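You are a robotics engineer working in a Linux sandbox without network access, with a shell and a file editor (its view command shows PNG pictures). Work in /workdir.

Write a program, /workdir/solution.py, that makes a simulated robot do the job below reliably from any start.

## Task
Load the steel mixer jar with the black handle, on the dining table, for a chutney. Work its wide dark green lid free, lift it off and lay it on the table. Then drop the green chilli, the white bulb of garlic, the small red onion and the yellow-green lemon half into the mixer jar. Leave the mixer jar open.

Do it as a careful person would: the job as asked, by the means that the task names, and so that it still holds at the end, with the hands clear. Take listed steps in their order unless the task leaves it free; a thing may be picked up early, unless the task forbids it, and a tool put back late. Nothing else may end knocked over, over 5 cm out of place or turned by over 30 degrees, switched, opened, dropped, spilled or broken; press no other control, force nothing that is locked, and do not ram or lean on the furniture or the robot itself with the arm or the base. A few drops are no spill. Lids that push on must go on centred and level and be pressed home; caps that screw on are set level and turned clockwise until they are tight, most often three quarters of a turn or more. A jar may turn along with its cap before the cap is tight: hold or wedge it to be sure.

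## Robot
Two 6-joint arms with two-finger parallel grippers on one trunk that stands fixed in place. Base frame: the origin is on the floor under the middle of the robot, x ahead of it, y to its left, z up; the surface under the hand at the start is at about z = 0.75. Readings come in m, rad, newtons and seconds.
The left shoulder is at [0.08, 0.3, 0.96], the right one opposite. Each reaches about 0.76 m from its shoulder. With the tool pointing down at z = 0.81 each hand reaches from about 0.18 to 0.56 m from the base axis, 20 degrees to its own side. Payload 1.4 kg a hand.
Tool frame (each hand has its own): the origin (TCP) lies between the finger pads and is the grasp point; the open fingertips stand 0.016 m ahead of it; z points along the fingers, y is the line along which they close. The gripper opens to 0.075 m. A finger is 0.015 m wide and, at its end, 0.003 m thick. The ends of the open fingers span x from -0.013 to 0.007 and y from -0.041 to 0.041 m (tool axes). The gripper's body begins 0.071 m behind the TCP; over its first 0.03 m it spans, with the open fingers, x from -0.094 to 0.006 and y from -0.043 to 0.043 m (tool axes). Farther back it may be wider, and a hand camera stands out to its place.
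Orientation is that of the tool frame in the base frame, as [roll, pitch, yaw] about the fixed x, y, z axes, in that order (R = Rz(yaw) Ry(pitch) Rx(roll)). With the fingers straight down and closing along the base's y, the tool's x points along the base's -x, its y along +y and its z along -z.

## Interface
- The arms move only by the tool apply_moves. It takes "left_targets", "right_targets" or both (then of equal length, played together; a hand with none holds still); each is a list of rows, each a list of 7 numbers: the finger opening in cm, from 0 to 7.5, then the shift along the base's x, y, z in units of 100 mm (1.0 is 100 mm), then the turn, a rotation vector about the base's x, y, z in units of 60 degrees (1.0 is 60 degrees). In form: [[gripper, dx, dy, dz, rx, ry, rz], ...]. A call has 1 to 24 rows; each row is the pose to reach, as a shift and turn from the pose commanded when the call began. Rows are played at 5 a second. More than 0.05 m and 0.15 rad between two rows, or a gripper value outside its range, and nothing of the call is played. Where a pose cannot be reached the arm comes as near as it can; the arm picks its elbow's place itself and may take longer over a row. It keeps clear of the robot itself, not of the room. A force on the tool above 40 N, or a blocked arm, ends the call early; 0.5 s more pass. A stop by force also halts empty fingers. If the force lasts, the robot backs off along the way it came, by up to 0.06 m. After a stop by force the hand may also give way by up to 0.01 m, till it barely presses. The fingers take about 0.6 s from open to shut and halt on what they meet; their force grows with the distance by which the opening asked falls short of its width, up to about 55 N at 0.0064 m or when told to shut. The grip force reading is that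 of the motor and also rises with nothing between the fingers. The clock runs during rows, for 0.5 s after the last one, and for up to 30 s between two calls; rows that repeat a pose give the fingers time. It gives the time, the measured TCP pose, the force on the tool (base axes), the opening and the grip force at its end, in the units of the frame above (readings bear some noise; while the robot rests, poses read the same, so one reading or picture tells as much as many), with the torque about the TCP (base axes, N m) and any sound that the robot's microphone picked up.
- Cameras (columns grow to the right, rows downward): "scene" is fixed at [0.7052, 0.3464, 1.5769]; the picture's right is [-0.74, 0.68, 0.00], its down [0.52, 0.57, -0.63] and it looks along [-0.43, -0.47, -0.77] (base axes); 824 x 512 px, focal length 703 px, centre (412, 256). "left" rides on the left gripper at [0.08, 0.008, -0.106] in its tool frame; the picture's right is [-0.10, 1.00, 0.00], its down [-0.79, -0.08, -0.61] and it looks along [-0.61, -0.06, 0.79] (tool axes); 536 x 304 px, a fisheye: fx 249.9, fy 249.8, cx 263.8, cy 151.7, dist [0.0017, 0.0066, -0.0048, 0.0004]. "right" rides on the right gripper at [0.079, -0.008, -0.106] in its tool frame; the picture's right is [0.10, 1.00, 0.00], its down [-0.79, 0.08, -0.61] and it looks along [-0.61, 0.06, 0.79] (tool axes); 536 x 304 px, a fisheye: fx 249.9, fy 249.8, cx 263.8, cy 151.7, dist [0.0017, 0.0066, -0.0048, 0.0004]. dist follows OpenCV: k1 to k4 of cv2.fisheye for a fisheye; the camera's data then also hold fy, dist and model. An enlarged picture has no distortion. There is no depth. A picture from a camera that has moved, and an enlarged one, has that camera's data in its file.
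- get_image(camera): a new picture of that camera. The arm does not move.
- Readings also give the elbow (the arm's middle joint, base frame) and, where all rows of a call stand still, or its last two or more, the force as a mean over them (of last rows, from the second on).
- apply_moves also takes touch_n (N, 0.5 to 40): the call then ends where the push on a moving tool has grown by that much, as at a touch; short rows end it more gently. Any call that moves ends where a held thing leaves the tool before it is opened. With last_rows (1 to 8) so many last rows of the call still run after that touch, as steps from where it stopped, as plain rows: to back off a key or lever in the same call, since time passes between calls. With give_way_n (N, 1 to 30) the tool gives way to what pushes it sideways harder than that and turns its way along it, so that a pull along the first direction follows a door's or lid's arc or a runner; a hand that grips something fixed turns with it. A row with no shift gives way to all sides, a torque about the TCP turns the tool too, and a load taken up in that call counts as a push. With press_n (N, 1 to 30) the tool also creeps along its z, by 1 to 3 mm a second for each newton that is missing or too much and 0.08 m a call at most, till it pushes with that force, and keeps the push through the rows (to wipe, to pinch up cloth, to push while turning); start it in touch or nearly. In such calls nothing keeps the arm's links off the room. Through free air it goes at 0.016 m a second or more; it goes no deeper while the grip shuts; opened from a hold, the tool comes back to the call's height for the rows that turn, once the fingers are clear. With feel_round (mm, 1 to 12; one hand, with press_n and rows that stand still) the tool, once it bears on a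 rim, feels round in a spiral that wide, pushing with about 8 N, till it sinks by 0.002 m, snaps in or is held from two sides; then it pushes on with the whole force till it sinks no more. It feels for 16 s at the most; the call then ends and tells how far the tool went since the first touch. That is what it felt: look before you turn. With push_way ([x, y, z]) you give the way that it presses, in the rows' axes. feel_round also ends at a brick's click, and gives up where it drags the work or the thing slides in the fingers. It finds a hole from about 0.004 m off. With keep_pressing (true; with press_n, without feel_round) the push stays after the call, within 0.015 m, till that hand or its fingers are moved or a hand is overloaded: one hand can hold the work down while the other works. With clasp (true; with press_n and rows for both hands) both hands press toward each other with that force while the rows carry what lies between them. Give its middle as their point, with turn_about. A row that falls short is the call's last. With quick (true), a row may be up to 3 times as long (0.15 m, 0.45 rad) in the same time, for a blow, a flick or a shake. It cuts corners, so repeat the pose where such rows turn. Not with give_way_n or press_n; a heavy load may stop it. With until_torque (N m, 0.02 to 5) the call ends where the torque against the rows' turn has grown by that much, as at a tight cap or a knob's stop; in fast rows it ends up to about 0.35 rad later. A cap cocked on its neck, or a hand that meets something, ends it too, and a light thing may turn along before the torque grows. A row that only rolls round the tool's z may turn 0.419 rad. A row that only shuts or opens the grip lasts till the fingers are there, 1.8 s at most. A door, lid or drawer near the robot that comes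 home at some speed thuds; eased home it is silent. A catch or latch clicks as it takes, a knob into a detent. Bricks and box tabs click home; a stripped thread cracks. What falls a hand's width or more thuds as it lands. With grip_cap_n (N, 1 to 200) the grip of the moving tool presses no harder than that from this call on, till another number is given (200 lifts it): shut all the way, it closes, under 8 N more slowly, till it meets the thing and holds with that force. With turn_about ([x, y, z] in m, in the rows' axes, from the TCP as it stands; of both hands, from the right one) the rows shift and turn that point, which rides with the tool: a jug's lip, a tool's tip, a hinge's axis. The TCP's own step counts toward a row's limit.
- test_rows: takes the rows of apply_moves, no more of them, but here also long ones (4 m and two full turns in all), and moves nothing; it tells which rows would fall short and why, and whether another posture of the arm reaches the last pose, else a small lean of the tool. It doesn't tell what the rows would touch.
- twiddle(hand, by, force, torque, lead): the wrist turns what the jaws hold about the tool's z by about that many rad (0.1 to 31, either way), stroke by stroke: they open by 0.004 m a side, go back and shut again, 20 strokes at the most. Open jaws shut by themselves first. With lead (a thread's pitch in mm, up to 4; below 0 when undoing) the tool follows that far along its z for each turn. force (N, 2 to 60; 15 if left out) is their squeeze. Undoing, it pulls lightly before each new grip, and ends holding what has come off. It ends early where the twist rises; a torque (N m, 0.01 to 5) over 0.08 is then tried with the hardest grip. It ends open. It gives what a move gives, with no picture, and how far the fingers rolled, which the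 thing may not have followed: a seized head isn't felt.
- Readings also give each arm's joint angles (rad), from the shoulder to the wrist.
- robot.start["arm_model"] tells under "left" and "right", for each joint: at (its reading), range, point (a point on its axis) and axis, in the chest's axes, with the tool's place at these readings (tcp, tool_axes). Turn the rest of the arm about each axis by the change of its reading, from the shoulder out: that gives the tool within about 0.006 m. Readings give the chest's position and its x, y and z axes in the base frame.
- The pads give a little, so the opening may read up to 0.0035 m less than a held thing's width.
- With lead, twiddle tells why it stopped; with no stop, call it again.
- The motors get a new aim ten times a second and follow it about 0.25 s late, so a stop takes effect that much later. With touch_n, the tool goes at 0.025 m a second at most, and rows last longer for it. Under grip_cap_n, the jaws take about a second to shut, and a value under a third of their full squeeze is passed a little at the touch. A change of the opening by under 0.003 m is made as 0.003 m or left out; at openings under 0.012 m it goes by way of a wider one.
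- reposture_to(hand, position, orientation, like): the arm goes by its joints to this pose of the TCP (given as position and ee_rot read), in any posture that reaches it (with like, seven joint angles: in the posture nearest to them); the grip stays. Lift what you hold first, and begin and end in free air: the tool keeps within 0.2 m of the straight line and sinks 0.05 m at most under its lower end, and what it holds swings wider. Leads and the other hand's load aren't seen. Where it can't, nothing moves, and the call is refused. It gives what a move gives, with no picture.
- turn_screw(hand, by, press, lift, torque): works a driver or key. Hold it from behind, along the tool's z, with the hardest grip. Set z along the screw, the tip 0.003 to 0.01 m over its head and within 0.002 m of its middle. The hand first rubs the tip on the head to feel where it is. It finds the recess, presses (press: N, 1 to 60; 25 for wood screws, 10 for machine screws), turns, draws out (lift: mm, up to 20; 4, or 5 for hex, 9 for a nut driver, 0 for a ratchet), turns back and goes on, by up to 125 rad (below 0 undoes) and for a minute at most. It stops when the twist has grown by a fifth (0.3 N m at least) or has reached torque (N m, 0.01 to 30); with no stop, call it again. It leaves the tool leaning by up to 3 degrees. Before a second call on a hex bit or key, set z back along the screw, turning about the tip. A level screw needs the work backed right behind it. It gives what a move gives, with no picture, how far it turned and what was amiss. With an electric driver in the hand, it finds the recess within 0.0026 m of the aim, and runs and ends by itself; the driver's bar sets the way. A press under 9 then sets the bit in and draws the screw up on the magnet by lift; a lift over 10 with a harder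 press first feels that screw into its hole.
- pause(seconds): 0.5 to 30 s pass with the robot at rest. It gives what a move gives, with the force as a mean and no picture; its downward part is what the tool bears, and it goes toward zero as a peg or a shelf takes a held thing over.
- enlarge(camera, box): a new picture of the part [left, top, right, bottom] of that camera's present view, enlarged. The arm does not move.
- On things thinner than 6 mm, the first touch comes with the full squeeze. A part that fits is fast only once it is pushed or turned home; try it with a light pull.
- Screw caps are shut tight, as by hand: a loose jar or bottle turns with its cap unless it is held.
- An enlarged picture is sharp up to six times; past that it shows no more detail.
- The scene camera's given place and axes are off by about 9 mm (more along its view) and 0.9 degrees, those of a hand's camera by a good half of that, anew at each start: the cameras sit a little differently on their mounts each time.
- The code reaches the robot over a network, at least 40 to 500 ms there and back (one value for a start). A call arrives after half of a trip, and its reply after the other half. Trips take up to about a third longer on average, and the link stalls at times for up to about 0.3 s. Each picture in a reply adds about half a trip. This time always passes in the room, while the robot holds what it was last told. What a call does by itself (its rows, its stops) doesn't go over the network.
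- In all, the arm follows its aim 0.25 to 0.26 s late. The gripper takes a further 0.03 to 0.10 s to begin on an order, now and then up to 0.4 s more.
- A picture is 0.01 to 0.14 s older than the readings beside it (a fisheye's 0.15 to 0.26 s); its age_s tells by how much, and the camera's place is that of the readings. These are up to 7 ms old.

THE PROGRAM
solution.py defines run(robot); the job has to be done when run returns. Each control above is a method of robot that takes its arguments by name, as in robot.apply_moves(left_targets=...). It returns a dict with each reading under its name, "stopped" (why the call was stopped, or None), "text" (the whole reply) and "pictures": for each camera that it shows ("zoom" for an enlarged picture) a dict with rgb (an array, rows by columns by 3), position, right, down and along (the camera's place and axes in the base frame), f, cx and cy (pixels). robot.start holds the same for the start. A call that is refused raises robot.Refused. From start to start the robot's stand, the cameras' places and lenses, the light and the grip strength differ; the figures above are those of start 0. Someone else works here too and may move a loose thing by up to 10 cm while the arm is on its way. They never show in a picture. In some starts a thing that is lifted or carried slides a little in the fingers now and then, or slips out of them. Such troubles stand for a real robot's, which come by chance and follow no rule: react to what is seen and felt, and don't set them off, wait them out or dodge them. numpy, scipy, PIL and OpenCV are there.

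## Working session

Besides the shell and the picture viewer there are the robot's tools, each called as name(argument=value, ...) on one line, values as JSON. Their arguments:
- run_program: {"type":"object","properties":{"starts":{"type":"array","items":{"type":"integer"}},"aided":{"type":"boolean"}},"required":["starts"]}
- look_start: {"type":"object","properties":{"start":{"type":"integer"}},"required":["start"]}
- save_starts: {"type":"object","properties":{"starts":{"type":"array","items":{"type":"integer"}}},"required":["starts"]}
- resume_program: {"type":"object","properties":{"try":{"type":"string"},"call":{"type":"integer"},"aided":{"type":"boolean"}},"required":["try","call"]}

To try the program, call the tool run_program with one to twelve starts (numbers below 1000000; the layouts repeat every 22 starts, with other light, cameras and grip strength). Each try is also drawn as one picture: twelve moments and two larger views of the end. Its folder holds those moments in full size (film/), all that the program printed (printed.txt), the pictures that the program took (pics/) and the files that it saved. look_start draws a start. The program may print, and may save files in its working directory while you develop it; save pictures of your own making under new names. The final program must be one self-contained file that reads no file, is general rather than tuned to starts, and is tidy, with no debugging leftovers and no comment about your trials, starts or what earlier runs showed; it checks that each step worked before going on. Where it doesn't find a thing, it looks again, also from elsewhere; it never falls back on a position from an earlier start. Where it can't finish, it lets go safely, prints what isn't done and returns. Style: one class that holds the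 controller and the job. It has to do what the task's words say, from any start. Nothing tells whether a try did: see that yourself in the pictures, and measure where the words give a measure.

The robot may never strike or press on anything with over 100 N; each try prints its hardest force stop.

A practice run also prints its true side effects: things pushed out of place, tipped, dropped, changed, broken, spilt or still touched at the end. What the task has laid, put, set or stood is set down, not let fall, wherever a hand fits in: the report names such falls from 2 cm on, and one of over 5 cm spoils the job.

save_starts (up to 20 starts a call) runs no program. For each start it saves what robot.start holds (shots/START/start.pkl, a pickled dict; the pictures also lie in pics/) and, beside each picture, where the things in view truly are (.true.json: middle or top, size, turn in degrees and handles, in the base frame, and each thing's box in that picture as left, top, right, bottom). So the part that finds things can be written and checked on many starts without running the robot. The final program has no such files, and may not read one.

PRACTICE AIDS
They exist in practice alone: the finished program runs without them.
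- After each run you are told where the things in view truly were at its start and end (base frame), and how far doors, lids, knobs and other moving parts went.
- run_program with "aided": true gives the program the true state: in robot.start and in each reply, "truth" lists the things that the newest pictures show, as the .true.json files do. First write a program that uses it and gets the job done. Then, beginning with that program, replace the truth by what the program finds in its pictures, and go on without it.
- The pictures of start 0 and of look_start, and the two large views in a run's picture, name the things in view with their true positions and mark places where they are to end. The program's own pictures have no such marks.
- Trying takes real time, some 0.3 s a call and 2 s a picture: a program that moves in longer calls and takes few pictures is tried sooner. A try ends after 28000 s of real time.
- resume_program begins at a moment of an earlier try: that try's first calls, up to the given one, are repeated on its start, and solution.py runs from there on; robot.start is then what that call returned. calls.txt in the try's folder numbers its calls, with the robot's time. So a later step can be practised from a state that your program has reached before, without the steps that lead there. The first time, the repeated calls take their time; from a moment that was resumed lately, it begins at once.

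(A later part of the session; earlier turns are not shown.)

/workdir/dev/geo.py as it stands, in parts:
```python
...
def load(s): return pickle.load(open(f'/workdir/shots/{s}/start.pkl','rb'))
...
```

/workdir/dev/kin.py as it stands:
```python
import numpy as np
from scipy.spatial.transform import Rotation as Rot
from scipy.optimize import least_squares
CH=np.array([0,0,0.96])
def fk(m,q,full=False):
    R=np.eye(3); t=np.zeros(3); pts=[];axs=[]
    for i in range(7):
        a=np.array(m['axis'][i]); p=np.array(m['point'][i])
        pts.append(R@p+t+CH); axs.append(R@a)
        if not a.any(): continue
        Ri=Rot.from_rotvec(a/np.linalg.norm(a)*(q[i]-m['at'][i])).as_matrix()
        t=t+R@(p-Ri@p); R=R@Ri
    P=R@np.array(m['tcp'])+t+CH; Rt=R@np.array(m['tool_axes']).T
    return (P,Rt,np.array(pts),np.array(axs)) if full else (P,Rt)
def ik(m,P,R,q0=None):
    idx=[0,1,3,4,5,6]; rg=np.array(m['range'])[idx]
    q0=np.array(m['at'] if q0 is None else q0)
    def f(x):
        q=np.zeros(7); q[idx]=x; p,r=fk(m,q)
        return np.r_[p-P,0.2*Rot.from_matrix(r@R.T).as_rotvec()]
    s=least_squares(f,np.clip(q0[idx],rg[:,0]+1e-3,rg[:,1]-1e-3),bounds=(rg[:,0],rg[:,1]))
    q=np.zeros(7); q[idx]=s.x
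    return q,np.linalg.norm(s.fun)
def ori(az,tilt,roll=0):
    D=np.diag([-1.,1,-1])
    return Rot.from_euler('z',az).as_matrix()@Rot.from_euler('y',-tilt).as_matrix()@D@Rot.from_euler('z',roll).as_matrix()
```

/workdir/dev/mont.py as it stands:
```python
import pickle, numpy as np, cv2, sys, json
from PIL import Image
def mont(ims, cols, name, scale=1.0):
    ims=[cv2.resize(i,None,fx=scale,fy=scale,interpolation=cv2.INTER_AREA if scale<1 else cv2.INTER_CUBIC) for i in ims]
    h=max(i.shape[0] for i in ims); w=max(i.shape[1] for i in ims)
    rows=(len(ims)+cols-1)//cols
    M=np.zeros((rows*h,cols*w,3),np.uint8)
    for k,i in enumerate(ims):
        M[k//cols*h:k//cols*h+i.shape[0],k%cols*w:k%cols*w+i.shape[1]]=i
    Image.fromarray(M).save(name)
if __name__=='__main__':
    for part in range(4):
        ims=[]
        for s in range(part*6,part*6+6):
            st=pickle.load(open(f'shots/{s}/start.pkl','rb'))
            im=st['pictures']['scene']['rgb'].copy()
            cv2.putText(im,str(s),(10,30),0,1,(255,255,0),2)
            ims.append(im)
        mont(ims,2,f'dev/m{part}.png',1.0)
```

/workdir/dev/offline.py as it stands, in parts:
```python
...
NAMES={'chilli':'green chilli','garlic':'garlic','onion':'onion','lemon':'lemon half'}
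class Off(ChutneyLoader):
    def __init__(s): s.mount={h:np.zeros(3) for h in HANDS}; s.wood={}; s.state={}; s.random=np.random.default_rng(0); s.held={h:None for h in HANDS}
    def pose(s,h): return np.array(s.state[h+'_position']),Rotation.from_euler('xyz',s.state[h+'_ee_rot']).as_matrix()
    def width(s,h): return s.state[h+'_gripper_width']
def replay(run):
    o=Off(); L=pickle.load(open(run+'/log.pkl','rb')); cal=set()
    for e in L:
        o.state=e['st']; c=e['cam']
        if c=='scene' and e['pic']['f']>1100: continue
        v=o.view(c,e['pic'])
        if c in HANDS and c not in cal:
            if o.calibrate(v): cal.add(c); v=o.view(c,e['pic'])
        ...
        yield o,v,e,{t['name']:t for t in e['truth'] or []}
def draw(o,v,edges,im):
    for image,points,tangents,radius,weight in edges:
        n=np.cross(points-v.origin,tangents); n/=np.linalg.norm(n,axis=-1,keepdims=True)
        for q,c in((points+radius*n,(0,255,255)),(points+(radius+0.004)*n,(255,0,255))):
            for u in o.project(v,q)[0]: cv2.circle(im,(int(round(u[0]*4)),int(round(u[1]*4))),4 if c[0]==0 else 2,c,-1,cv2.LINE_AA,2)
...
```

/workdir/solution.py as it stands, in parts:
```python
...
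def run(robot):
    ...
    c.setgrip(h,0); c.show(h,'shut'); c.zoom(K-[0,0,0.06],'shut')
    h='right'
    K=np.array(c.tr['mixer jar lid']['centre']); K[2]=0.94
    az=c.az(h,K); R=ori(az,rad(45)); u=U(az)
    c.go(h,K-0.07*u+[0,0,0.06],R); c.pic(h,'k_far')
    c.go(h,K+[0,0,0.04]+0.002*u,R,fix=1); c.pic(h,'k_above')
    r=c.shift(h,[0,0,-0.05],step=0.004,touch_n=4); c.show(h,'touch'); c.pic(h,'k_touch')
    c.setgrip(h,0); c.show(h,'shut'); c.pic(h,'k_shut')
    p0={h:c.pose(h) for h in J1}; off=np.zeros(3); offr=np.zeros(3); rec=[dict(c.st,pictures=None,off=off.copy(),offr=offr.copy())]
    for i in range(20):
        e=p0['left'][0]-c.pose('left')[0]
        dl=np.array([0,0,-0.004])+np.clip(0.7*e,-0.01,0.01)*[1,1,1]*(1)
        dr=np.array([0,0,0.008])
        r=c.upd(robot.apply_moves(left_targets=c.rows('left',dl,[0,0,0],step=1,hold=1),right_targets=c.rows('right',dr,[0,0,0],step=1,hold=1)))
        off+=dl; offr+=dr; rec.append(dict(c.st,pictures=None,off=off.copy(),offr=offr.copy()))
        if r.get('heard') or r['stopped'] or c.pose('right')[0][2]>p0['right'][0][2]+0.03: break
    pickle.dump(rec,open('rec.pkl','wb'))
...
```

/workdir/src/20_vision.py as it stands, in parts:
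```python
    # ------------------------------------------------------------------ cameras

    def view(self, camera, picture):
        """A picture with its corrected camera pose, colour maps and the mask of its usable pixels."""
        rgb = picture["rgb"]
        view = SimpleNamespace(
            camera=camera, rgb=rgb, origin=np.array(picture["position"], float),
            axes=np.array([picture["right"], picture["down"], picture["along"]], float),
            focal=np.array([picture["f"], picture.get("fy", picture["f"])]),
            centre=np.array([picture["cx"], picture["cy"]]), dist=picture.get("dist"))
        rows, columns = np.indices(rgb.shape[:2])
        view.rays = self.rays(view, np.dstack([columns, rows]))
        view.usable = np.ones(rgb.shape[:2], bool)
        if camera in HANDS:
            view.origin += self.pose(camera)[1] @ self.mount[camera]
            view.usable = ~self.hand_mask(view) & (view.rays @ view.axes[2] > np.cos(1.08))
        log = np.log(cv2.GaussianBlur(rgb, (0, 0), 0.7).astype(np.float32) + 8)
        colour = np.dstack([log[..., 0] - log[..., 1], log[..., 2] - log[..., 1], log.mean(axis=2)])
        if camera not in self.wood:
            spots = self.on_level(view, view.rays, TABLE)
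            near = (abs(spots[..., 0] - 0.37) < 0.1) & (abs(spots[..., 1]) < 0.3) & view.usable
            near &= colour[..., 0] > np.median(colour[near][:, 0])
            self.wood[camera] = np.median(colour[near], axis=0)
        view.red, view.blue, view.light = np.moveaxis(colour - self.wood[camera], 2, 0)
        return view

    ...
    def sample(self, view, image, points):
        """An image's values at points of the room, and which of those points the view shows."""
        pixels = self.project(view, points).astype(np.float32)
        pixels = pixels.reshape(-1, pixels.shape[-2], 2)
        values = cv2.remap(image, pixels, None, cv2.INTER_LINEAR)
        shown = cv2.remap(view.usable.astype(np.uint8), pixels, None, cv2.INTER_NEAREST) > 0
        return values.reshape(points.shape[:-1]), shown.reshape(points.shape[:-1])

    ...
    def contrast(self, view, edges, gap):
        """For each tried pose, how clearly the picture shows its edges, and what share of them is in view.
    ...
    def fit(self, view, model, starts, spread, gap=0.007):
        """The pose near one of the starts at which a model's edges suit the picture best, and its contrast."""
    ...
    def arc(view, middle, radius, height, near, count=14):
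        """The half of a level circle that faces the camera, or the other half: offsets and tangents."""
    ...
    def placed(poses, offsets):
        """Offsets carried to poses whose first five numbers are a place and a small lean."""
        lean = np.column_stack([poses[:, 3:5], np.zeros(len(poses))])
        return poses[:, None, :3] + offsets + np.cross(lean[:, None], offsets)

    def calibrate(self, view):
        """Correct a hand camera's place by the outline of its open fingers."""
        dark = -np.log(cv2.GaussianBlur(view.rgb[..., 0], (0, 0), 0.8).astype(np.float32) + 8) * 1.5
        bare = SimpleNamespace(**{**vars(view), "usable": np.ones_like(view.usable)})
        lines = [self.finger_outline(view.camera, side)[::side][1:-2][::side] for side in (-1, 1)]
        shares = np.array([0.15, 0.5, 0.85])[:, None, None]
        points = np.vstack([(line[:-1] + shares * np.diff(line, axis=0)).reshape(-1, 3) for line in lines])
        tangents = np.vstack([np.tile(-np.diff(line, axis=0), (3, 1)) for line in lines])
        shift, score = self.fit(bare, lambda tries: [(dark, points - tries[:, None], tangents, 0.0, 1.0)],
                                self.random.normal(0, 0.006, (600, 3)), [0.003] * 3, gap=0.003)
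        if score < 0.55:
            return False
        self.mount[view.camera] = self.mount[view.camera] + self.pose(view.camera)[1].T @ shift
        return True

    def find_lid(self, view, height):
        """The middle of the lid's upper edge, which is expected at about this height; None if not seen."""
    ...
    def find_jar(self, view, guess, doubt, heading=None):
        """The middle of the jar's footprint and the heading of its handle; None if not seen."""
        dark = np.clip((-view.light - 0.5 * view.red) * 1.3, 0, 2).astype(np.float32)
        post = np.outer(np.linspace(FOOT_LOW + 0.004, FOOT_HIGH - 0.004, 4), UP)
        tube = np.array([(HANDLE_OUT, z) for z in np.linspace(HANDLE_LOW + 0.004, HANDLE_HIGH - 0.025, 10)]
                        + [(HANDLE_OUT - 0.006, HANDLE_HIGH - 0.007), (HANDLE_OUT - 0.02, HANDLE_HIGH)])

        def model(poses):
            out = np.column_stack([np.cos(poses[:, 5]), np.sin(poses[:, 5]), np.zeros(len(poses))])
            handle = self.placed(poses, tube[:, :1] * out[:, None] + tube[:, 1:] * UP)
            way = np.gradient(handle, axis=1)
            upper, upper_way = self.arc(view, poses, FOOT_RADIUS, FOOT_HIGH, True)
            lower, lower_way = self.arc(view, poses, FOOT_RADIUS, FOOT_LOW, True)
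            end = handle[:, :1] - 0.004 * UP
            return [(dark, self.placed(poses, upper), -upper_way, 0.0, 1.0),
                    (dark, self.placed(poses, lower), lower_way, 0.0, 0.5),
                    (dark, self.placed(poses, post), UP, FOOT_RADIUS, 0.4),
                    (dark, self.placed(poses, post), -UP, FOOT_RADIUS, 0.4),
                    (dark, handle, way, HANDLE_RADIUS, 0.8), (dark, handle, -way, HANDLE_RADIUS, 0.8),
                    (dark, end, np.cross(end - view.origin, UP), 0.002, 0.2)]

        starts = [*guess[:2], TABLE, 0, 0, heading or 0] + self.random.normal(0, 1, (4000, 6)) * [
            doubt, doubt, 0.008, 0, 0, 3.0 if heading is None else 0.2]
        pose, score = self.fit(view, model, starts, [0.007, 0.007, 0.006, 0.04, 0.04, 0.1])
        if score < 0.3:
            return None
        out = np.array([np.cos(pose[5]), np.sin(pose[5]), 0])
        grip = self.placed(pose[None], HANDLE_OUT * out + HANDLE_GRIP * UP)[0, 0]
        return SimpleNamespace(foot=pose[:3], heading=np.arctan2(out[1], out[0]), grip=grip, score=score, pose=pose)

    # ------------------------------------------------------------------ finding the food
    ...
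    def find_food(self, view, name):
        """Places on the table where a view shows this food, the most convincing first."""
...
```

```bash
cd /workdir && cat > src/00_head.py <<'EOF'
"""Open the mixer jar, lay its lid on the table and drop the four chutney ingredients in."""
from types import SimpleNamespace

import cv2
import numpy as np
from scipy.sparse.csgraph import shortest_path
from scipy.spatial.transform import Rotation

UP = np.array([0.0, 0.0, 1.0])
LEVEL = np.array([1.0, 1.0, 0.0])
TABLE = 0.75

# The arms, in metres.
HANDS = {"left": 1, "right": -1}
OTHER = {"left": "right", "right": "left"}
SHOULDER = np.array([0.06, 0.3, 0.96])
UPPER_ARM, FOREARM, WRIST_LINK = 0.264, 0.252, 0.074
WRIST = np.array([-0.043, 0.0, -0.167])
WIDE = 0.075

# A finger's outline in the tool's axes, with y counted outward from its inner face.
FINGER = np.array([
    (-0.07, 0, -0.066), (-0.039, 0, -0.03), (-0.0244, 0, -0.01), (-0.0138, 0, 0.005), (-0.005, 0, 0.016),
    (0.005, 0, 0.0165), (0.007, 0.003, 0.016), (0.007, 0.0042, 0.008), (0.007, 0.0055, 0), (0.007, 0.0075, -0.01),
    (0.007, 0.0157, -0.03), (0.007, 0.024, -0.05), (0.007, 0.024, -0.07)])
# Balls (x, y, z, radius) that cover a finger, and the gripper's body, camera and wrist.
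FINGER_BALLS = [(0, 0.002, 0.012, 0.004), (-0.005, 0.002, -0.003, 0.007), (0.002, 0.007, -0.022, 0.006),
                (-0.026, 0.003, -0.022, 0.007), (0, 0.016, -0.05, 0.009), (-0.048, 0.006, -0.05, 0.01)]
BODY_BALLS = [(-0.075, -0.03, -0.088, 0.02), (-0.075, 0.03, -0.088, 0.02), (-0.015, -0.035, -0.09, 0.022),
              (-0.015, 0.035, -0.09, 0.022), (-0.043, 0, -0.12, 0.04), (-0.043, 0, -0.175, 0.055),
              (-0.043, 0, -0.24, 0.05), (0.035, 0, -0.12, 0.015), (0.082, 0, -0.112, 0.024)]

# The jar and its lid: radii, and heights over the table.
FOOT_RADIUS, FOOT_LOW, FOOT_HIGH = 0.0485, 0.006, 0.031
RIM_RADIUS, RIM_HIGH = 0.0635, 0.168
HANDLE_OUT, HANDLE_RADIUS, HANDLE_LOW, HANDLE_GRIP, HANDLE_HIGH = 0.109, 0.009, 0.060, 0.095, 0.152
LID_RADIUS, LID_SKIRT, LID_HIGH = 0.0693, 0.011, 0.171
# These heights count from the lid's upper edge.
KNOB_RADIUS, KNOB_LOW, KNOB_HIGH, LID_DEPTH = 0.0156, 0.003, 0.021, 0.02

# The ingredients in the order of loading: radius of the outline, height of the middle, how far beyond
# the grasp point it is taken, finger opening before the grasp, widths that prove a hold, squeeze in newtons.
FOODS = {
    "chilli": SimpleNamespace(radius=0.034, middle=0.005, depth=0.011, opening=0.045, widths=(0.003, 0.016), squeeze=12),
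    "garlic": SimpleNamespace(radius=0.021, middle=0.017, depth=0.003, opening=WIDE, widths=(0.026, 0.052), squeeze=15),
    "onion": SimpleNamespace(radius=0.025, middle=0.022, depth=0.001, opening=WIDE, widths=(0.036, 0.064), squeeze=15),
    "lemon": SimpleNamespace(radius=0.019, middle=0.004, depth=0.012, opening=0.07, widths=(0.016, 0.046), squeeze=12),
}


class ChutneyLoader:
    """Controller and job: one hand steadies the jar while the other takes its lid off, then both load it."""

    class Setback(Exception):
        """A step did not work out."""

    def __init__(self, robot):
        self.robot = robot
        self.readings = dict(robot.start)
        self.random = np.random.default_rng(0)
        self.opening = dict.fromkeys(HANDS, WIDE)
        self.held = dict.fromkeys(HANDS)
        self.mount = {}
        self.wood = {}
        self.jar = None
        self.lid = None
        self.food = {}
        self.overviews = []

EOF
cat > src/10_arms.py <<'EOF'
    # ------------------------------------------------------------------ geometry of the arms

    def pose(self, hand):
        turn = Rotation.from_euler("xyz", self.readings[f"{hand}_ee_rot"]).as_matrix()
        return np.array(self.readings[f"{hand}_position"]), turn

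    def width(self, hand):
        return self.readings[f"{hand}_gripper_width"]

    @staticmethod
    def toward(heading):
        return np.stack([np.cos(heading), np.sin(heading), 0 * heading], axis=-1)

    @staticmethod
    def wrapped(angle, period=2 * np.pi):
        return (angle + period / 2) % period - period / 2

    @staticmethod
    def leaning(heading, tilt):
        """Tool axes with the fingers tilted up from straight down toward a heading, closing level."""
        angles = np.stack(np.broadcast_arrays(-tilt, heading), axis=-1)
        return Rotation.from_euler("yz", angles).as_matrix() * [-1, 1, -1]

    @staticmethod
    def bearing(hand, point):
        return np.arctan2(point[..., 1] - HANDS[hand] * SHOULDER[1], point[..., 0] - SHOULDER[0])

    @staticmethod
    def reach(hand, positions, turns):
        """How many radians the joints keep from their limits at these tool poses."""
        wrist = positions + turns @ WRIST - SHOULDER * [1, HANDS[hand], 1]
        out = wrist * LEVEL / np.linalg.norm(wrist * LEVEL, axis=-1, keepdims=True)
        side = np.cross(UP, out)
        lean = (turns[..., 2] * side).sum(axis=-1)
        link = turns[..., 2] - lean[..., None] * side
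        link /= np.linalg.norm(link, axis=-1, keepdims=True)
        span = wrist - WRIST_LINK * link - 0.02 * out
        stretch = ((span ** 2).sum(axis=-1) - UPPER_ARM ** 2 - FOREARM ** 2) / (2 * UPPER_ARM * FOREARM)
        bend = np.arccos(np.clip(stretch, -1, 1))
        slope = np.arctan2(span[..., 2], (span * out).sum(axis=-1))
        slope -= np.arctan2(UPPER_ARM * np.sin(bend), FOREARM + UPPER_ARM * np.cos(bend))
        pitch = slope - np.arctan2(link[..., 2], (link * out).sum(axis=-1)) - 0.24
        roll = np.arccos(np.clip((turns[..., 0] * np.cross(side, link)).sum(axis=-1), -1, 1))
        return np.min([(bend - 0.3) / 2, 2.8 - bend, 1.535 - abs(pitch), 2.05 - roll, 0.9 - abs(lean)], axis=0)

    def posts(self, hand, ignore):
        """What a hand must keep off, as upright cylinders (x, y, bottom, top, radius)."""
        posts = [(-0.14, y, 0, 1.6, 0.24) for y in (-0.1, 0.1)]
        position, turn = self.pose(OTHER[hand])
        for offset, radius in (((0, 0, -0.02), 0.045), ((-0.04, 0, -0.085), 0.065), (WRIST, 0.06),
                               ((-0.043, 0, -0.24), 0.06), ((0.08, 0, -0.11), 0.03)):
            x, y, z = position + turn @ offset
            posts.append((x, y, z - radius, z + radius, radius))
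        if self.jar:
            for share in (0.4, 0.7, 1.0):
                radius = FOOT_RADIUS + share * (RIM_RADIUS - FOOT_RADIUS)
                posts.append((*self.jar.foot[:2], TABLE + (share - 0.4) * RIM_HIGH, TABLE + RIM_HIGH, radius))
            if ignore != "handle":
                for out, low in ((HANDLE_OUT, HANDLE_LOW), (0.09, 0.14), (0.075, 0.14)):
                    x, y, _ = self.jar.foot + out * self.toward(self.jar.heading)
                    posts.append((x, y, TABLE + low, TABLE + HANDLE_HIGH + HANDLE_RADIUS, HANDLE_RADIUS))
        if self.lid is not None and ignore != "lid":
            x, y, z = self.lid
            posts += [(x, y, z - LID_SKIRT, z + KNOB_LOW, LID_RADIUS), (x, y, z, z + KNOB_HIGH, KNOB_RADIUS)]
        for name, sighting in self.food.items():
            if name != ignore:
                top = TABLE + max(2 * FOODS[name].middle, 0.02)
                posts.append((*sighting.place[:2], TABLE, top, FOODS[name].radius))
        return np.array(posts)

    def room(self, hand, positions, turns, opening, ignore=None):
        """The least gap between a hand, with what it holds, and the things around it at these tool poses."""
        balls = [(x, side * (opening / 2 + y), z, r) for x, y, z, r in FINGER_BALLS for side in (-1, 1)] + BODY_BALLS
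        if self.held[hand] in FOODS:
            balls.append((0, 0, FOODS[self.held[hand]].depth, FOODS[self.held[hand]].radius))
        balls = np.array(balls)
        centres = positions[..., None, :] + balls[:, :3] @ np.swapaxes(turns, -1, -2)
        gaps = []
        for x, y, bottom, top, radius in self.posts(hand, ignore):
            aside = np.hypot(centres[..., 0] - x, centres[..., 1] - y) - radius
            over = np.maximum(centres[..., 2] - top, bottom - centres[..., 2])
            gap = np.hypot(aside.clip(0), over.clip(0)) + np.maximum(aside, over).clip(max=0)
            gaps.append((gap - balls[:, 3]).min(axis=-1))
        return np.min(gaps, axis=0)

    def drawback(self, hand, positions, turns, opening, ignore=None, gap=0.035):
        """A cost that grows as tool poses come nearer than a gap to things, or near the limits of the reach."""
        room, reach = self.room(hand, positions, turns, opening, ignore), self.reach(hand, positions, turns)
        return (((gap - room).clip(0) / 0.01) ** 2 + ((0.2 - reach).clip(0) / 0.1) ** 2
                + 100 * (room < 0.002) + 300 * (reach < 0.05))

    @staticmethod
    def between(start, end, shares):
        """Poses at these shares of the straight way from one pose to another."""
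        swing = Rotation.from_matrix(end[1] @ start[1].T).as_rotvec()
        return (start[0] + np.outer(shares, end[0] - start[0]),
                Rotation.from_rotvec(np.outer(shares, swing)).as_matrix() @ start[1])

    @staticmethod
    def apart(start, end):
        """Distance and angle between two poses."""
        return np.linalg.norm(end[0] - start[0]), Rotation.from_matrix(end[1] @ start[1].T).magnitude()

    def route(self, hand, goal):
        """The poses by which a hand gets to a goal with the most ease and room."""
        nodes = [self.pose(hand), goal]
        for position, turn in nodes[:2]:
            bearing = self.bearing(hand, position)
            for height in {max(position[2], level) for level in (0.88, 0.95, 1.0)}:
                for back in (0, 0.08):
                    via = position * LEVEL + height * UP - back * self.toward(bearing)
                    nodes += [(via, axes) for axes in (turn, self.leaning(bearing, 0.35), self.leaning(bearing, 0.7))
                              if self.reach(hand, via, axes) > 0.1]
        pairs = np.triu_indices(len(nodes), 1)
        legs = [(nodes[i], nodes[j]) for i, j in zip(*pairs)]
        positions, turns = map(np.array, zip(*(self.between(*leg, np.linspace(0.03, 0.97, 16)) for leg in legs)))
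        lengths = np.array([self.apart(*leg) for leg in legs]) @ [1, 0.1]
        costs = np.zeros((len(nodes), len(nodes)))
        costs[pairs] = 0.04 + lengths * (1 + self.drawback(hand, positions, turns, self.width(hand)).mean(axis=1))
        previous = shortest_path(costs, directed=False, indices=1, return_predecessors=True)[1]
        way = [previous[0]]
        while way[-1] != 1:
            way.append(previous[way[-1]])
        return [nodes[index] for index in way]

    # ------------------------------------------------------------------ moving

    def play(self, steps, **options):
        """Play each hand's rows of shifts and turns; tells why they were stopped, if they were."""
        targets = {f"{hand}_targets": [[100 * self.opening[hand], *(10 * row[:3]), *(3 / np.pi * row[3:])]
                                       for row in np.asarray(rows, float)] for hand, rows in steps.items()}
        reply = self.robot.apply_moves(**targets, **options)
        self.readings.update({"heard": None, **reply})
        return reply["stopped"]

    def follow(self, hand, poses, step=0.03, **options):
        """Move through poses by straight legs, and come to rest at the last one."""
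        path = [self.pose(hand)]
        for pose in poses:
            count = int(max(np.divide(self.apart(path[-1], pose), (step, 0.12)))) + 1
            path += zip(*self.between(path[-1], pose, np.linspace(0, 1, count + 1)[1:]))
        path.append(path[-1])
        for first in range(0, len(path) - 1, 24):
            origin, axes = path[first]
            rows = [[*(position - origin), *Rotation.from_matrix(turn @ axes.T).as_rotvec()]
                    for position, turn in path[first + 1:first + 25]]
            stopped = self.play({hand: rows}, **options)
            if stopped:
                raise self.Setback(f"the {hand} hand was stopped: {stopped}")

    def shift(self, hand, by, **options):
        position, turn = self.pose(hand)
        self.follow(hand, [(position + by, turn)], **options)

    def go(self, hand, position, turn, step=0.02):
        """Move straight through free air and take up what the soft joints fall short."""
        self.follow(hand, [(position, turn)], step)
        if np.linalg.norm(position - self.pose(hand)[0]) > 0.003:
            self.follow(hand, [(position, turn)], step)

    def travel(self, hand, position, turn):
        self.follow(hand, self.route(hand, (position, turn)))
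        if np.linalg.norm(position - self.pose(hand)[0]) > 0.04:
            raise self.Setback(f"the {hand} hand did not get where it was sent")

    def park(self, hand):
        self.travel(hand, np.array([0.3, 0.33 * HANDS[hand], 0.95]), self.leaning(0.0, 0.1))

    def open(self, hand, opening=WIDE):
        self.opening[hand], self.held[hand] = opening, None
        self.play({hand: np.zeros((2, 6))})

    def grip(self, hand, thing, widths, squeeze=200, **options):
        """Shut the fingers and check by their opening that they hold the thing."""
        self.opening[hand] = 0.0
        self.play({hand: np.zeros((4, 6))}, grip_cap_n=squeeze, **options)
        self.held[hand] = thing
        self.check_hold(hand, widths)

    def check_hold(self, hand, widths):
        if not widths[0] < self.width(hand) < widths[1]:
            raise self.Setback(f"the {hand} hand has no proper hold of the {self.held[hand]}")

    def touch_down(self, hand, depth):
        """Sink until the hand, or what it holds, rests on something, by this depth at the most."""
        start = self.pose(hand)[0][2]
        for _ in range(8):
            height = self.pose(hand)[0][2]
            self.play({hand: np.zeros((6, 6))}, press_n=1.5, push_way=[0, 0, -1])
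            if height - self.pose(hand)[0][2] < 0.006:
                return
            if start - self.pose(hand)[0][2] > depth:
                break
        raise self.Setback(f"the {hand} hand found nothing to rest on")

EOF
python - <<'EOF'
p='/workdir/src/20_vision.py'; s=open(p).read()
s=s.replace('''    # ------------------------------------------------------------------ cameras

''','''    # ------------------------------------------------------------------ cameras

    def look(self, camera, picture=None):
        """A view from a camera; a hand camera is calibrated at the first chance."""
        picture = picture or self.robot.get_image(camera=camera)["pictures"][camera]
        if camera in HANDS and camera not in self.mount and not self.held[camera]:
            self.calibrate(self.view(camera, picture))
        return self.view(camera, picture)

''')
s=s.replace("view.origin += self.pose(camera)[1] @ self.mount[camera]","view.origin += self.pose(camera)[1] @ self.mount.get(camera, np.zeros(3))")
s=s.replace('''        if score < 0.55:
            return False
        self.mount[view.camera] = self.mount[view.camera] + self.pose(view.camera)[1].T @ shift
        return True
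''','''        if score > 0.7:
            self.mount[view.camera] = self.pose(view.camera)[1].T @ shift
''')
s=s.replace('''        if score < 0.3:
            return None
        out = np.array([np.cos(pose[5]), np.sin(pose[5]), 0])
        grip = self.placed(pose[None], HANDLE_OUT * out + HANDLE_GRIP * UP)[0, 0]
        return SimpleNamespace(foot=pose[:3], heading=np.arctan2(out[1], out[0]), grip=grip, score=score, pose=pose)
''','''        sides = [self.contrast(view, [edge], 0.002)[0][0] for edge in model(pose[None])[4:6]]
        if score < 0.45 or min(sides) < 0.3:
            return None
        grip = self.placed(pose[None], HANDLE_OUT * self.toward(pose[5]) + HANDLE_GRIP * UP)[0, 0]
        return SimpleNamespace(foot=pose[:3], heading=self.wrapped(pose[5]), grip=grip)

    def find_mouth(self, view, guess, doubt):
        """The middle of the open jar's rim; None if not seen."""
        dark = np.clip((-view.light - 0.5 * view.red) * 1.3, 0, 2).astype(np.float32)
        post = np.outer(np.linspace(FOOT_LOW + 0.004, FOOT_HIGH - 0.004, 4), UP)

        def model(poses):
            upper, upper_way = self.arc(view, poses, FOOT_RADIUS, FOOT_HIGH, True)
            lower, lower_way = self.arc(view, poses, FOOT_RADIUS, FOOT_LOW, True)
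            return [(dark, self.placed(poses, upper), -upper_way, 0.0, 1.0),
                    (dark, self.placed(poses, lower), lower_way, 0.0, 0.5),
                    (dark, self.placed(poses, post), UP, FOOT_RADIUS, 0.4),
                    (dark, self.placed(poses, post), -UP, FOOT_RADIUS, 0.4)]

        starts = [*guess[:2], TABLE, 0, 0] + self.random.normal(0, 1, (4000, 5)) * [doubt, doubt, 0.004, 0, 0]
        pose, score = self.fit(view, model, starts, [0.007, 0.007, 0.003, 0.01, 0.01])
        return self.placed(pose[None], RIM_HIGH * UP)[0, 0] if score > 0.4 else None

    def clutter(self, view, points):
        """For points on the table, 0 where a view shows bare wood, up to 1 where it shows something else."""
        strange = (np.hypot(view.red, view.blue) - 0.15) / 0.15
        values, shown = self.sample(view, strange.clip(0, 1).astype(np.float32), points)
        return np.where(shown, values, 1.0)
''')
s=s.replace("out = np.column_stack([np.cos(poses[:, 5]), np.sin(poses[:, 5]), np.zeros(len(poses))])","out = self.toward(poses[:, 5])")
open(p,'w').write(s)
EOF
cat > src/30_job.py <<'EOF'

    # ------------------------------------------------------------------ looking around

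    def lookouts(self, hands):
        """Views of the table from the scene camera, and from hands that go where they see much of it."""
        yield self.look("scene")
        for x, y, z, heading, tilt in ((0.28, 0.16, 0.97, 0.35, 0.0), (0.42, 0.19, 0.99, 0.2, 0.35)):
            for hand in hands:
                side = HANDS[hand]
                self.park(OTHER[hand])
                self.travel(hand, np.array([x, side * y, z]), self.leaning(-side * heading, tilt))
                yield self.look(hand)

    def face_jar(self, hand, place):
        """Take a hand to where its camera sees the whole jar."""
        bearing = self.bearing(hand, place)
        positions = place * LEVEL + 0.97 * UP - 0.14 * self.toward(bearing)
        tilts = np.linspace(0.35, 0.8, 10)
        turns = self.leaning(bearing, tilts)
        self.travel(hand, positions, turns[np.argmax(self.reach(hand, positions, turns) > 0.12)])

    def note_food(self, view):
        for name in FOODS:
            for sighting in self.find_food(view, name)[:1]:
                if sighting.score > 0.5 and (name not in self.food or sighting.distance < self.food[name].distance):
                    self.food[name] = sighting

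    def survey(self):
        """Find the lid, and note the food and the bare parts of the table."""
        for camera, picture in self.robot.start["pictures"].items():
            self.overviews.append(self.look(camera, picture))
            self.note_lid(self.overviews[-1])
        for view in self.lookouts(["right"]):
            self.overviews.append(view)
            self.note_lid(view)
        for view in self.overviews:
            self.note_food(view)
        self.park("right")

    def note_lid(self, view):
        lid = self.find_lid(view, TABLE + LID_HIGH)
        if lid is not None:
            self.lid = lid
            self.jar = SimpleNamespace(foot=lid * LEVEL + TABLE * UP, heading=np.pi)

    def note_handle(self, hand, known=True):
        """Look at the closed jar from a hand and tell where its handle is gripped."""
        view = self.look(hand)
        jar = self.find_jar(view, self.jar.foot, 0.012, self.jar.heading) if known else None
        jar = jar or self.find_jar(view, self.jar.foot, 0.05)
        if jar is None:
            raise self.Setback("the jar's handle is not in view")
        self.jar, self.lid = jar, jar.foot + LID_HIGH * UP
        return jar.grip

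    # ------------------------------------------------------------------ opening the jar

    def close_in(self, hand, turn, locate, offsets, tolerance):
        """Step toward a target by these offsets, locating it anew before each step and at the end."""
        target = locate()
        for offset in [*offsets, offsets[-1]]:
            self.go(hand, target + offset, turn)
            expected, target = target, locate()
            if np.linalg.norm(target - expected) > 0.025:
                raise self.Setback("the target is no longer where it was")
            if offset is offsets[-1] and np.linalg.norm(target + offset - self.pose(hand)[0]) < tolerance:
                break

    def hold_jar(self):
        """Grip the jar's handle with the hand on its side."""
        self.face_jar("left", self.jar.foot)
        self.overviews.append(self.look("left"))
        self.note_food(self.overviews[-1])
        grip = self.note_handle("left", known=False)
        hand = "left"
        swerves, tilts = (a.ravel() for a in np.meshgrid(np.linspace(-0.8, 0.8, 17), (0.75, 0.85)))
        headings = self.jar.heading + np.pi + swerves
        turns = self.leaning(headings, tilts)
        ways = self.toward(headings)
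        cost = sum(self.drawback(hand, grip + offset, turns, 0.06, "handle", gap=0.02)
                   for offset in (0 * ways, 0.04 * UP - 0.11 * ways))
        best = np.argmin(cost + abs(self.wrapped(headings - self.bearing(hand, grip))) + 2 * swerves ** 2 - tilts)
        way, turn = ways[best], turns[best]
        self.opening[hand] = 0.06
        self.travel(hand, grip + 0.04 * UP - 0.11 * way, turn)
        self.close_in(hand, turn, lambda: self.note_handle(hand), [-0.045 * way, 0.004 * way], 0.003)
        self.grip(hand, "handle", (0.012, 0.026))
        return hand

    def note_knob(self, hand):
        lid = self.find_lid(self.look(hand), self.lid[2])
        if lid is None:
            raise self.Setback("the lid is not in view")
        self.lid = lid
        return lid + KNOB_HIGH * UP

    def take_knob(self, hand):
        bearing = self.bearing(hand, self.lid)
        way, turn = self.toward(bearing), self.leaning(bearing, 0.78)
        self.opening[hand] = WIDE
        self.travel(hand, self.lid + 0.06 * UP - 0.08 * way, turn)
        self.close_in(hand, turn, lambda: self.note_knob(hand), [0.022 * UP - 0.04 * way, 0.006 * UP - 0.005 * way], 0.004)
        self.touch_down(hand, 0.03)
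        self.grip(hand, "lid", (0.026, 0.036))

    def pull_lid(self, holder, lifter):
        """Pull the knob up and the handle down in small steps until the lid comes free."""
        rest = {hand: self.pose(hand)[0] for hand in HANDS}
        strain = {hand: np.zeros(3) for hand in HANDS}
        for _ in range(30):
            drift = {hand: self.pose(hand)[0] - rest[hand] for hand in HANDS}
            if self.readings["heard"] or drift[lifter][2] - drift[holder][2] > 0.035:
                break
            steps = {hand: -0.6 * drift[hand] * LEVEL for hand in HANDS}
            steps[lifter][2] = 0.01 if drift[lifter][2] < 0.012 else 0.003
            steps[holder][2] = -np.clip(0.004 + 0.7 * drift[holder][2], 0, 0.012)
            for hand in HANDS:
                strain[hand] += steps[hand]
            if self.play({hand: [[*steps[hand], 0, 0, 0]] for hand in HANDS}):
                break
        print("pull", _, self.readings["heard"], self.readings["stopped"], {h: (strain[h] * 1000).round() for h in HANDS}, {h: (drift[h] * 1000).round() for h in HANDS})
        self.shift(holder, -strain[holder], step=0.04)
        self.check_hold(lifter, (0.026, 0.036))
        self.go(lifter, rest[lifter] + 0.045 * UP, self.pose(lifter)[1])

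    def lid_spot(self, hand):
        """A bare spot on the table, well off the jar and the food, where a hand can lay the lid."""
        xs, ys = np.meshgrid(np.arange(0.34, 0.8, 0.01), np.arange(-0.3, 0.3, 0.01))
        spots = np.column_stack([xs.ravel(), ys.ravel(), np.full(xs.size, TABLE)])
        rings = np.array([radius * self.toward(angle) for radius in (0.025, 0.05, 0.07, 0.085, 0.1, 0.115)
                          for angle in np.arange(0, 2 * np.pi, 0.2)])
        clutter = np.min([self.clutter(view, spots[:, None] + rings) for view in self.overviews], axis=0)
        weights = np.where(np.linalg.norm(rings, axis=1) < 0.09, 1.0, 0.3)
        cost = clutter @ weights / 2 + 5 * np.linalg.norm(spots - self.jar.foot, axis=1)
        gaps = [np.hypot(*(spots[:, :2] - (x, y)).T) - radius - LID_RADIUS for x, y, _, _, radius in self.posts(hand, "lid")]
        cost += ((0.05 - np.min(gaps, axis=0)).clip(0) / 0.01) ** 2
        turns = self.leaning(self.bearing(hand, spots), 0.78)
        cost += sum(self.drawback(hand, spots + height * UP, turns, 0.04, "lid") for height in (0.04, 0.13, 0.23))
        return spots[np.argmin(cost)]

    def lay_lid(self, hand):
        spot = self.lid_spot(hand)
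        print("spot", spot)
        turn = self.leaning(self.bearing(hand, spot), 0.78)
        over = spot * LEVEL + self.pose(hand)[0][2] * UP
        self.follow(hand, [(over, turn), (spot + (LID_DEPTH + KNOB_HIGH + 0.025) * UP, turn)], step=0.025)
        self.check_hold(hand, (0.026, 0.036))
        self.touch_down(hand, 0.06)
        self.lid = spot + LID_DEPTH * UP
        self.open(hand, 0.06)
        self.shift(hand, -0.07 * turn[:, 2])
        self.look(hand)

    def release_jar(self, hand):
        self.open(hand, 0.06)
        way = self.pose(hand)[1][:, 2] * LEVEL
        self.shift(hand, 0.015 * UP - 0.09 * way / np.linalg.norm(way), step=0.02)
        self.look(hand)

    def open_jar(self):
        holder = self.hold_jar()
        lifter = OTHER[holder]
        self.take_knob(lifter)
        self.pull_lid(holder, lifter)
        self.lay_lid(lifter)
        self.release_jar(holder)
        self.park(lifter)

    # ------------------------------------------------------------------ loading the jar

    def plan_grasp(self, name):
        """The hand and tool axes that take a food with the most room."""
        food, sighting = FOODS[name], self.food[name]
        options = []
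        for hand in HANDS:
            bearing = self.bearing(hand, sighting.place)
            if sighting.heading is None:
                headings, skews = bearing + np.linspace(-1.8, 1.8, 19), np.zeros(19)
            else:
                skews = np.tile([-0.3, 0, 0.3], 2)
                headings = sighting.heading + np.repeat([0, np.pi], 3) + skews
            for tilt in (0.0, 0.15, 0.35, 0.55):
                turns = self.leaning(headings, tilt)
                cost = sum(self.drawback(hand, sighting.place - back * turns[..., 2], turns, food.opening, name, 0.025)
                           for back in (food.depth, 0.06, 0.13))
                cost += 0.3 * abs(self.wrapped(headings - bearing)) + 5 * abs(skews) + tilt
                cost -= 3 * HANDS[hand] * sighting.place[1]
                options.append((cost.min(), hand, turns[cost.argmin()]))
        return min(options, key=lambda option: option[0])[1:]

    def note_one(self, hand, name):
        """Look at a food from close by and tell where it lies."""
        last = self.food.pop(name)
        sightings = self.find_food(self.look(hand), name)
        if not sightings:
            raise self.Setback(f"the {name} is not where it was")
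        self.food[name] = max(sightings, key=lambda s: s.score - 5 * np.linalg.norm(s.place - last.place))
        return self.food[name].place

    def pick(self, name):
        food = FOODS[name]
        hand, turn = self.plan_grasp(name)
        along = turn[:, 2]
        self.park(OTHER[hand])
        self.opening[hand] = food.opening
        self.travel(hand, self.food[name].place - 0.13 * along, turn)
        offsets = [-0.07 * along, -(food.depth + 0.01) * along]
        self.close_in(hand, turn, lambda: self.note_one(hand, name), offsets, 0.004)
        self.touch_down(hand, 0.03)
        self.look(hand)
        self.grip(hand, name, food.widths, food.squeeze)
        del self.food[name]
        self.shift(hand, -0.07 * along, step=0.02)
        self.check_hold(hand, food.widths)
        return hand

    def drop(self, hand, name):
        self.face_jar(hand, self.jar.foot)
        mouth = self.find_mouth(self.look(hand), self.jar.foot, 0.04)
        if mouth is None:
            raise self.Setback("the jar is not in view")
        self.jar.foot = mouth * LEVEL + TABLE * UP
        bearing = self.bearing(hand, mouth)
        turns = self.leaning(bearing, np.linspace(0.35, 1.0, 14))
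        turn = turns[np.argmax(self.reach(hand, mouth + 0.06 * UP, turns) > 0.12)]
        self.travel(hand, mouth + 0.06 * UP - 0.06 * self.toward(bearing), turn)
        self.look(hand)
        self.go(hand, mouth + 0.06 * UP, turn)
        self.look(hand)
        self.go(hand, mouth + 0.012 * UP, turn)
        self.look(hand)
        self.check_hold(hand, FOODS[name].widths)
        self.open(hand, min(WIDE, self.width(hand) + 0.025))
        self.shift(hand, 0.05 * UP)
        self.look(hand)

    def run(self):
        self.survey()
        self.open_jar()
        for name in FOODS:
            for _ in range(4):
                try:
                    if name not in self.food:
                        for view in self.lookouts(HANDS):
                            for sighting in self.find_food(view, name)[:1]:
                                self.food[name] = sighting
                            if name in self.food:
                                break
                        else:
                            break
                    self.drop(self.pick(name), name)
                    break
                except self.Setback as setback:
                    print(setback)
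                    for hand in HANDS:
                        self.open(hand)
                        if self.pose(hand)[0][2] < 0.86:
                            self.shift(hand, 0.06 * UP)
        for hand in HANDS:
            self.park(hand)
        self.look("scene")


def run(robot):
    ChutneyLoader(robot).run()
EOF
cat > dev/devlog.py <<'EOF'
import pickle, sys, numpy as np, traceback, time
class Proxy:
    def __init__(s,robot):
        s._r=robot; s.start=robot.start; s.Refused=robot.Refused; s.log=[]; s.st={k:v for k,v in robot.start.items() if k not in('pictures','text')}
        s.f=open('moves.txt','w'); s.n=0; s.job=None; s.moves=[]
        for c,p in robot.start.get('pictures',{}).items(): s.log.append(dict(tag='start',cam=c,pic=p,st=dict(s.st),truth=robot.start.get('truth'),held={'left':None,'right':None},n=0))
    def who(s):
        names=[f.name for f in traceback.extract_stack() if f.filename.endswith('solution.py')]
        return '.'.join(n for n in names if n not in('run','play','follow','<lambda>','look','attempt','_run'))
    def __getattr__(s,name):
        fn=getattr(s._r,name)
        def call(**k):
            r=fn(**k); s.n+=1
            if name in('get_image','enlarge'):
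                p=list(r['pictures'].values())[0]
                s.log.append(dict(tag=s.who(),cam=k['camera'],pic=p,st=dict(s.st),truth=r.get('truth'),held=dict(s.job.held),n=s.n))
                s.f.write(f"{s.n} PIC {len(s.log)-1} {k['camera']} {s.who()}\n")
            else:
                s.st.update({a:b for a,b in r.items() if a not in('pictures','text')})
                s.moves.append((s.n,s.who(),k,{a:b for a,b in r.items() if a not in('pictures',)}))
                for h in('left','right'):
                    rows=k.get(h+'_targets')
                    if rows:
                        o={a:b for a,b in k.items() if 'targets' not in a}
                        s.f.write(f"{s.n} t{r['clock']:.0f} {s.who()} {h[0]} n{len(rows)} g{rows[-1][0]:.1f} d{(np.array(rows[-1][1:4])*100).round(1).tolist()} {o or ''} -> {(np.array(r[h+'_position'])*1000).round(1).tolist()} F{r[h+'_ft_force']} w{r[h+'_gripper_width']*1000:.1f} {r.get('heard') or ''} {r['stopped'] or ''}\n")
            s.f.flush()
            return r
        return call
def wrap(cls):
    def run(robot):
        p=Proxy(robot); job=cls(p); p.job=job
        try: job.run()
        finally:
            pickle.dump(p.log,open('log.pkl','wb')); pickle.dump(p.moves,open('moves.pkl','wb'))
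    return run
EOF
cat > dev/build.py <<'EOF'
import glob,sys
s=''.join(open(f).read() for f in sorted(glob.glob('/workdir/src/*.py')))
if 'dev' in sys.argv: s+="\n\nimport sys; sys.path.insert(0,'/workdir/dev'); import devlog; run=devlog.wrap(ChutneyLoader)\n"
compile(s,'solution.py','exec')
open('/workdir/solution.py','w').write(s)
print(len(s.splitlines()),'lines')
EOF
python dev/build.py dev
python - <<'EOF'
p='/workdir/dev/offline.py'; s=open(p).read()
a=s.index('class Off'); b=s.index('def draw')
s=s[:a]+'''class Off(ChutneyLoader):
    def __init__(s,start={}): super().__init__(SimpleNamespace(start=start))
def replay(run):
    o=Off(); L=pickle.load(open(run+'/log.pkl','rb'))
    for i,e in enumerate(L):
        o.readings=e['st']; c=e['cam']; e['i']=i; o.held=e.get('held',o.held)
        if c=='scene' and e['pic']['f']>1100: continue
        v=o.look(c,e['pic']); o.last=None
        yield o,v,e,{t['name']:t for t in e['truth'] or []}
def runs(pat): return sorted(glob.glob('/workdir/runs/'+pat+'*'))
'''+s[b:]
open(p,'w').write(s)
EOF
cat > dev/t_reach.py <<'EOF'
from offline import *
from geo import load
import kin,time
st=load(0); o=Off(st); rng=np.random.default_rng(1); bad=0
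for k in range(150):
    h=rng.choice(list(HANDS)); P=np.array([rng.uniform(.25,.75),rng.uniform(-.3,.3),rng.uniform(.77,1.03)]); R=o.leaning(o.bearing(h,P)+rng.normal(0,.8),rng.uniform(0,.9))
    m=o.reach(h,P,R); q,e=kin.ik(st['arm_model'][h],P,R)
    if (m>0.02 and e>1e-4) or (m<-0.17 and e<1e-4): print(h,P*100,m,e,q); bad+=1
print('bad',bad)
o.jar=SimpleNamespace(foot=np.array([.52,.07,.75]),heading=1.57); o.lid=np.array([.52,.07,.921])
t=time.time(); r=o.route('left',(np.array([.52,.07,.99]),o.leaning(-.4,.6))); print(time.time()-t,[p*100 for p,_ in r])
EOF
cd dev && python t_reach.py
```

```text
837 lines
bad 0
0.09098196029663086 [array([44.8, 10.6, 99. ]), array([52.,  7., 99.])]
```

run_program(starts=[1], aided=true)

```text
start 1: the program ran to its end; ended at 252 s after 175 calls; force stops 0; side effects: none; picture: runs/007_start1/film.png
truly, at the start (base frame, m): mixer jar middle [0.47, 0.047, 0.834], turned 90.0 degrees; green chilli middle [0.31, 0.141, 0.755], turned -90.0 degrees; garlic middle [0.31, -0.12, 0.769], turned -90.0 degrees; onion middle [0.29, 0.01, 0.773], turned -90.0 degrees; lemon half middle [0.28, -0.22, 0.76], turned -90.0 degrees; steel plate middle [0.53, -0.34, 0.762], turned 102.0 degrees; steel bowl middle [0.58, -0.39, 0.773], turned 157.0 degrees; mixer jar lid middle [0.47, 0.02, 0.93], turned 90.0 degrees; steel tumbler middle [0.75, -0.45, 0.8], turned -90.0 degrees; jar lid middle [0.79, -0.16, 0.811], turned -99.0 degrees; plastic jar middle [0.79, -0.16, 0.783], turned -99.0 degrees
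truly, at the end (base frame, m): mixer jar middle [0.485, 0.04, 0.834], turned 100.0 degrees; green chilli middle [0.505, 0.031, 0.787], turned -41.0 degrees; garlic middle [0.465, 0.014, 0.802], turned 22.0 degrees; onion middle [0.508, 0.005, 0.808], turned -133.0 degrees; lemon half middle [0.47, -0.013, 0.822], turned -96.0 degrees; steel plate middle [0.53, -0.34, 0.762], turned 102.0 degrees; steel bowl middle [0.58, -0.39, 0.773], turned 157.0 degrees; mixer jar lid middle [0.599, -0.119, 0.771], turned 81.0 degrees
truly, parts that move: spice mill drawer slides from 0 (shut) to 70 (open) mm: 0 at the start, 0 to 0 on the way, 0 at the end
pull 8 pop None {'left': array([  9.,  21., -20.]), 'right': array([11., 13., 80.])} {'left': array([ 5.,  5., -6.]), 'right': array([ 5.,  5., 48.])}
spot [ 0.6  -0.12  0.75]
the jar is not in view
```

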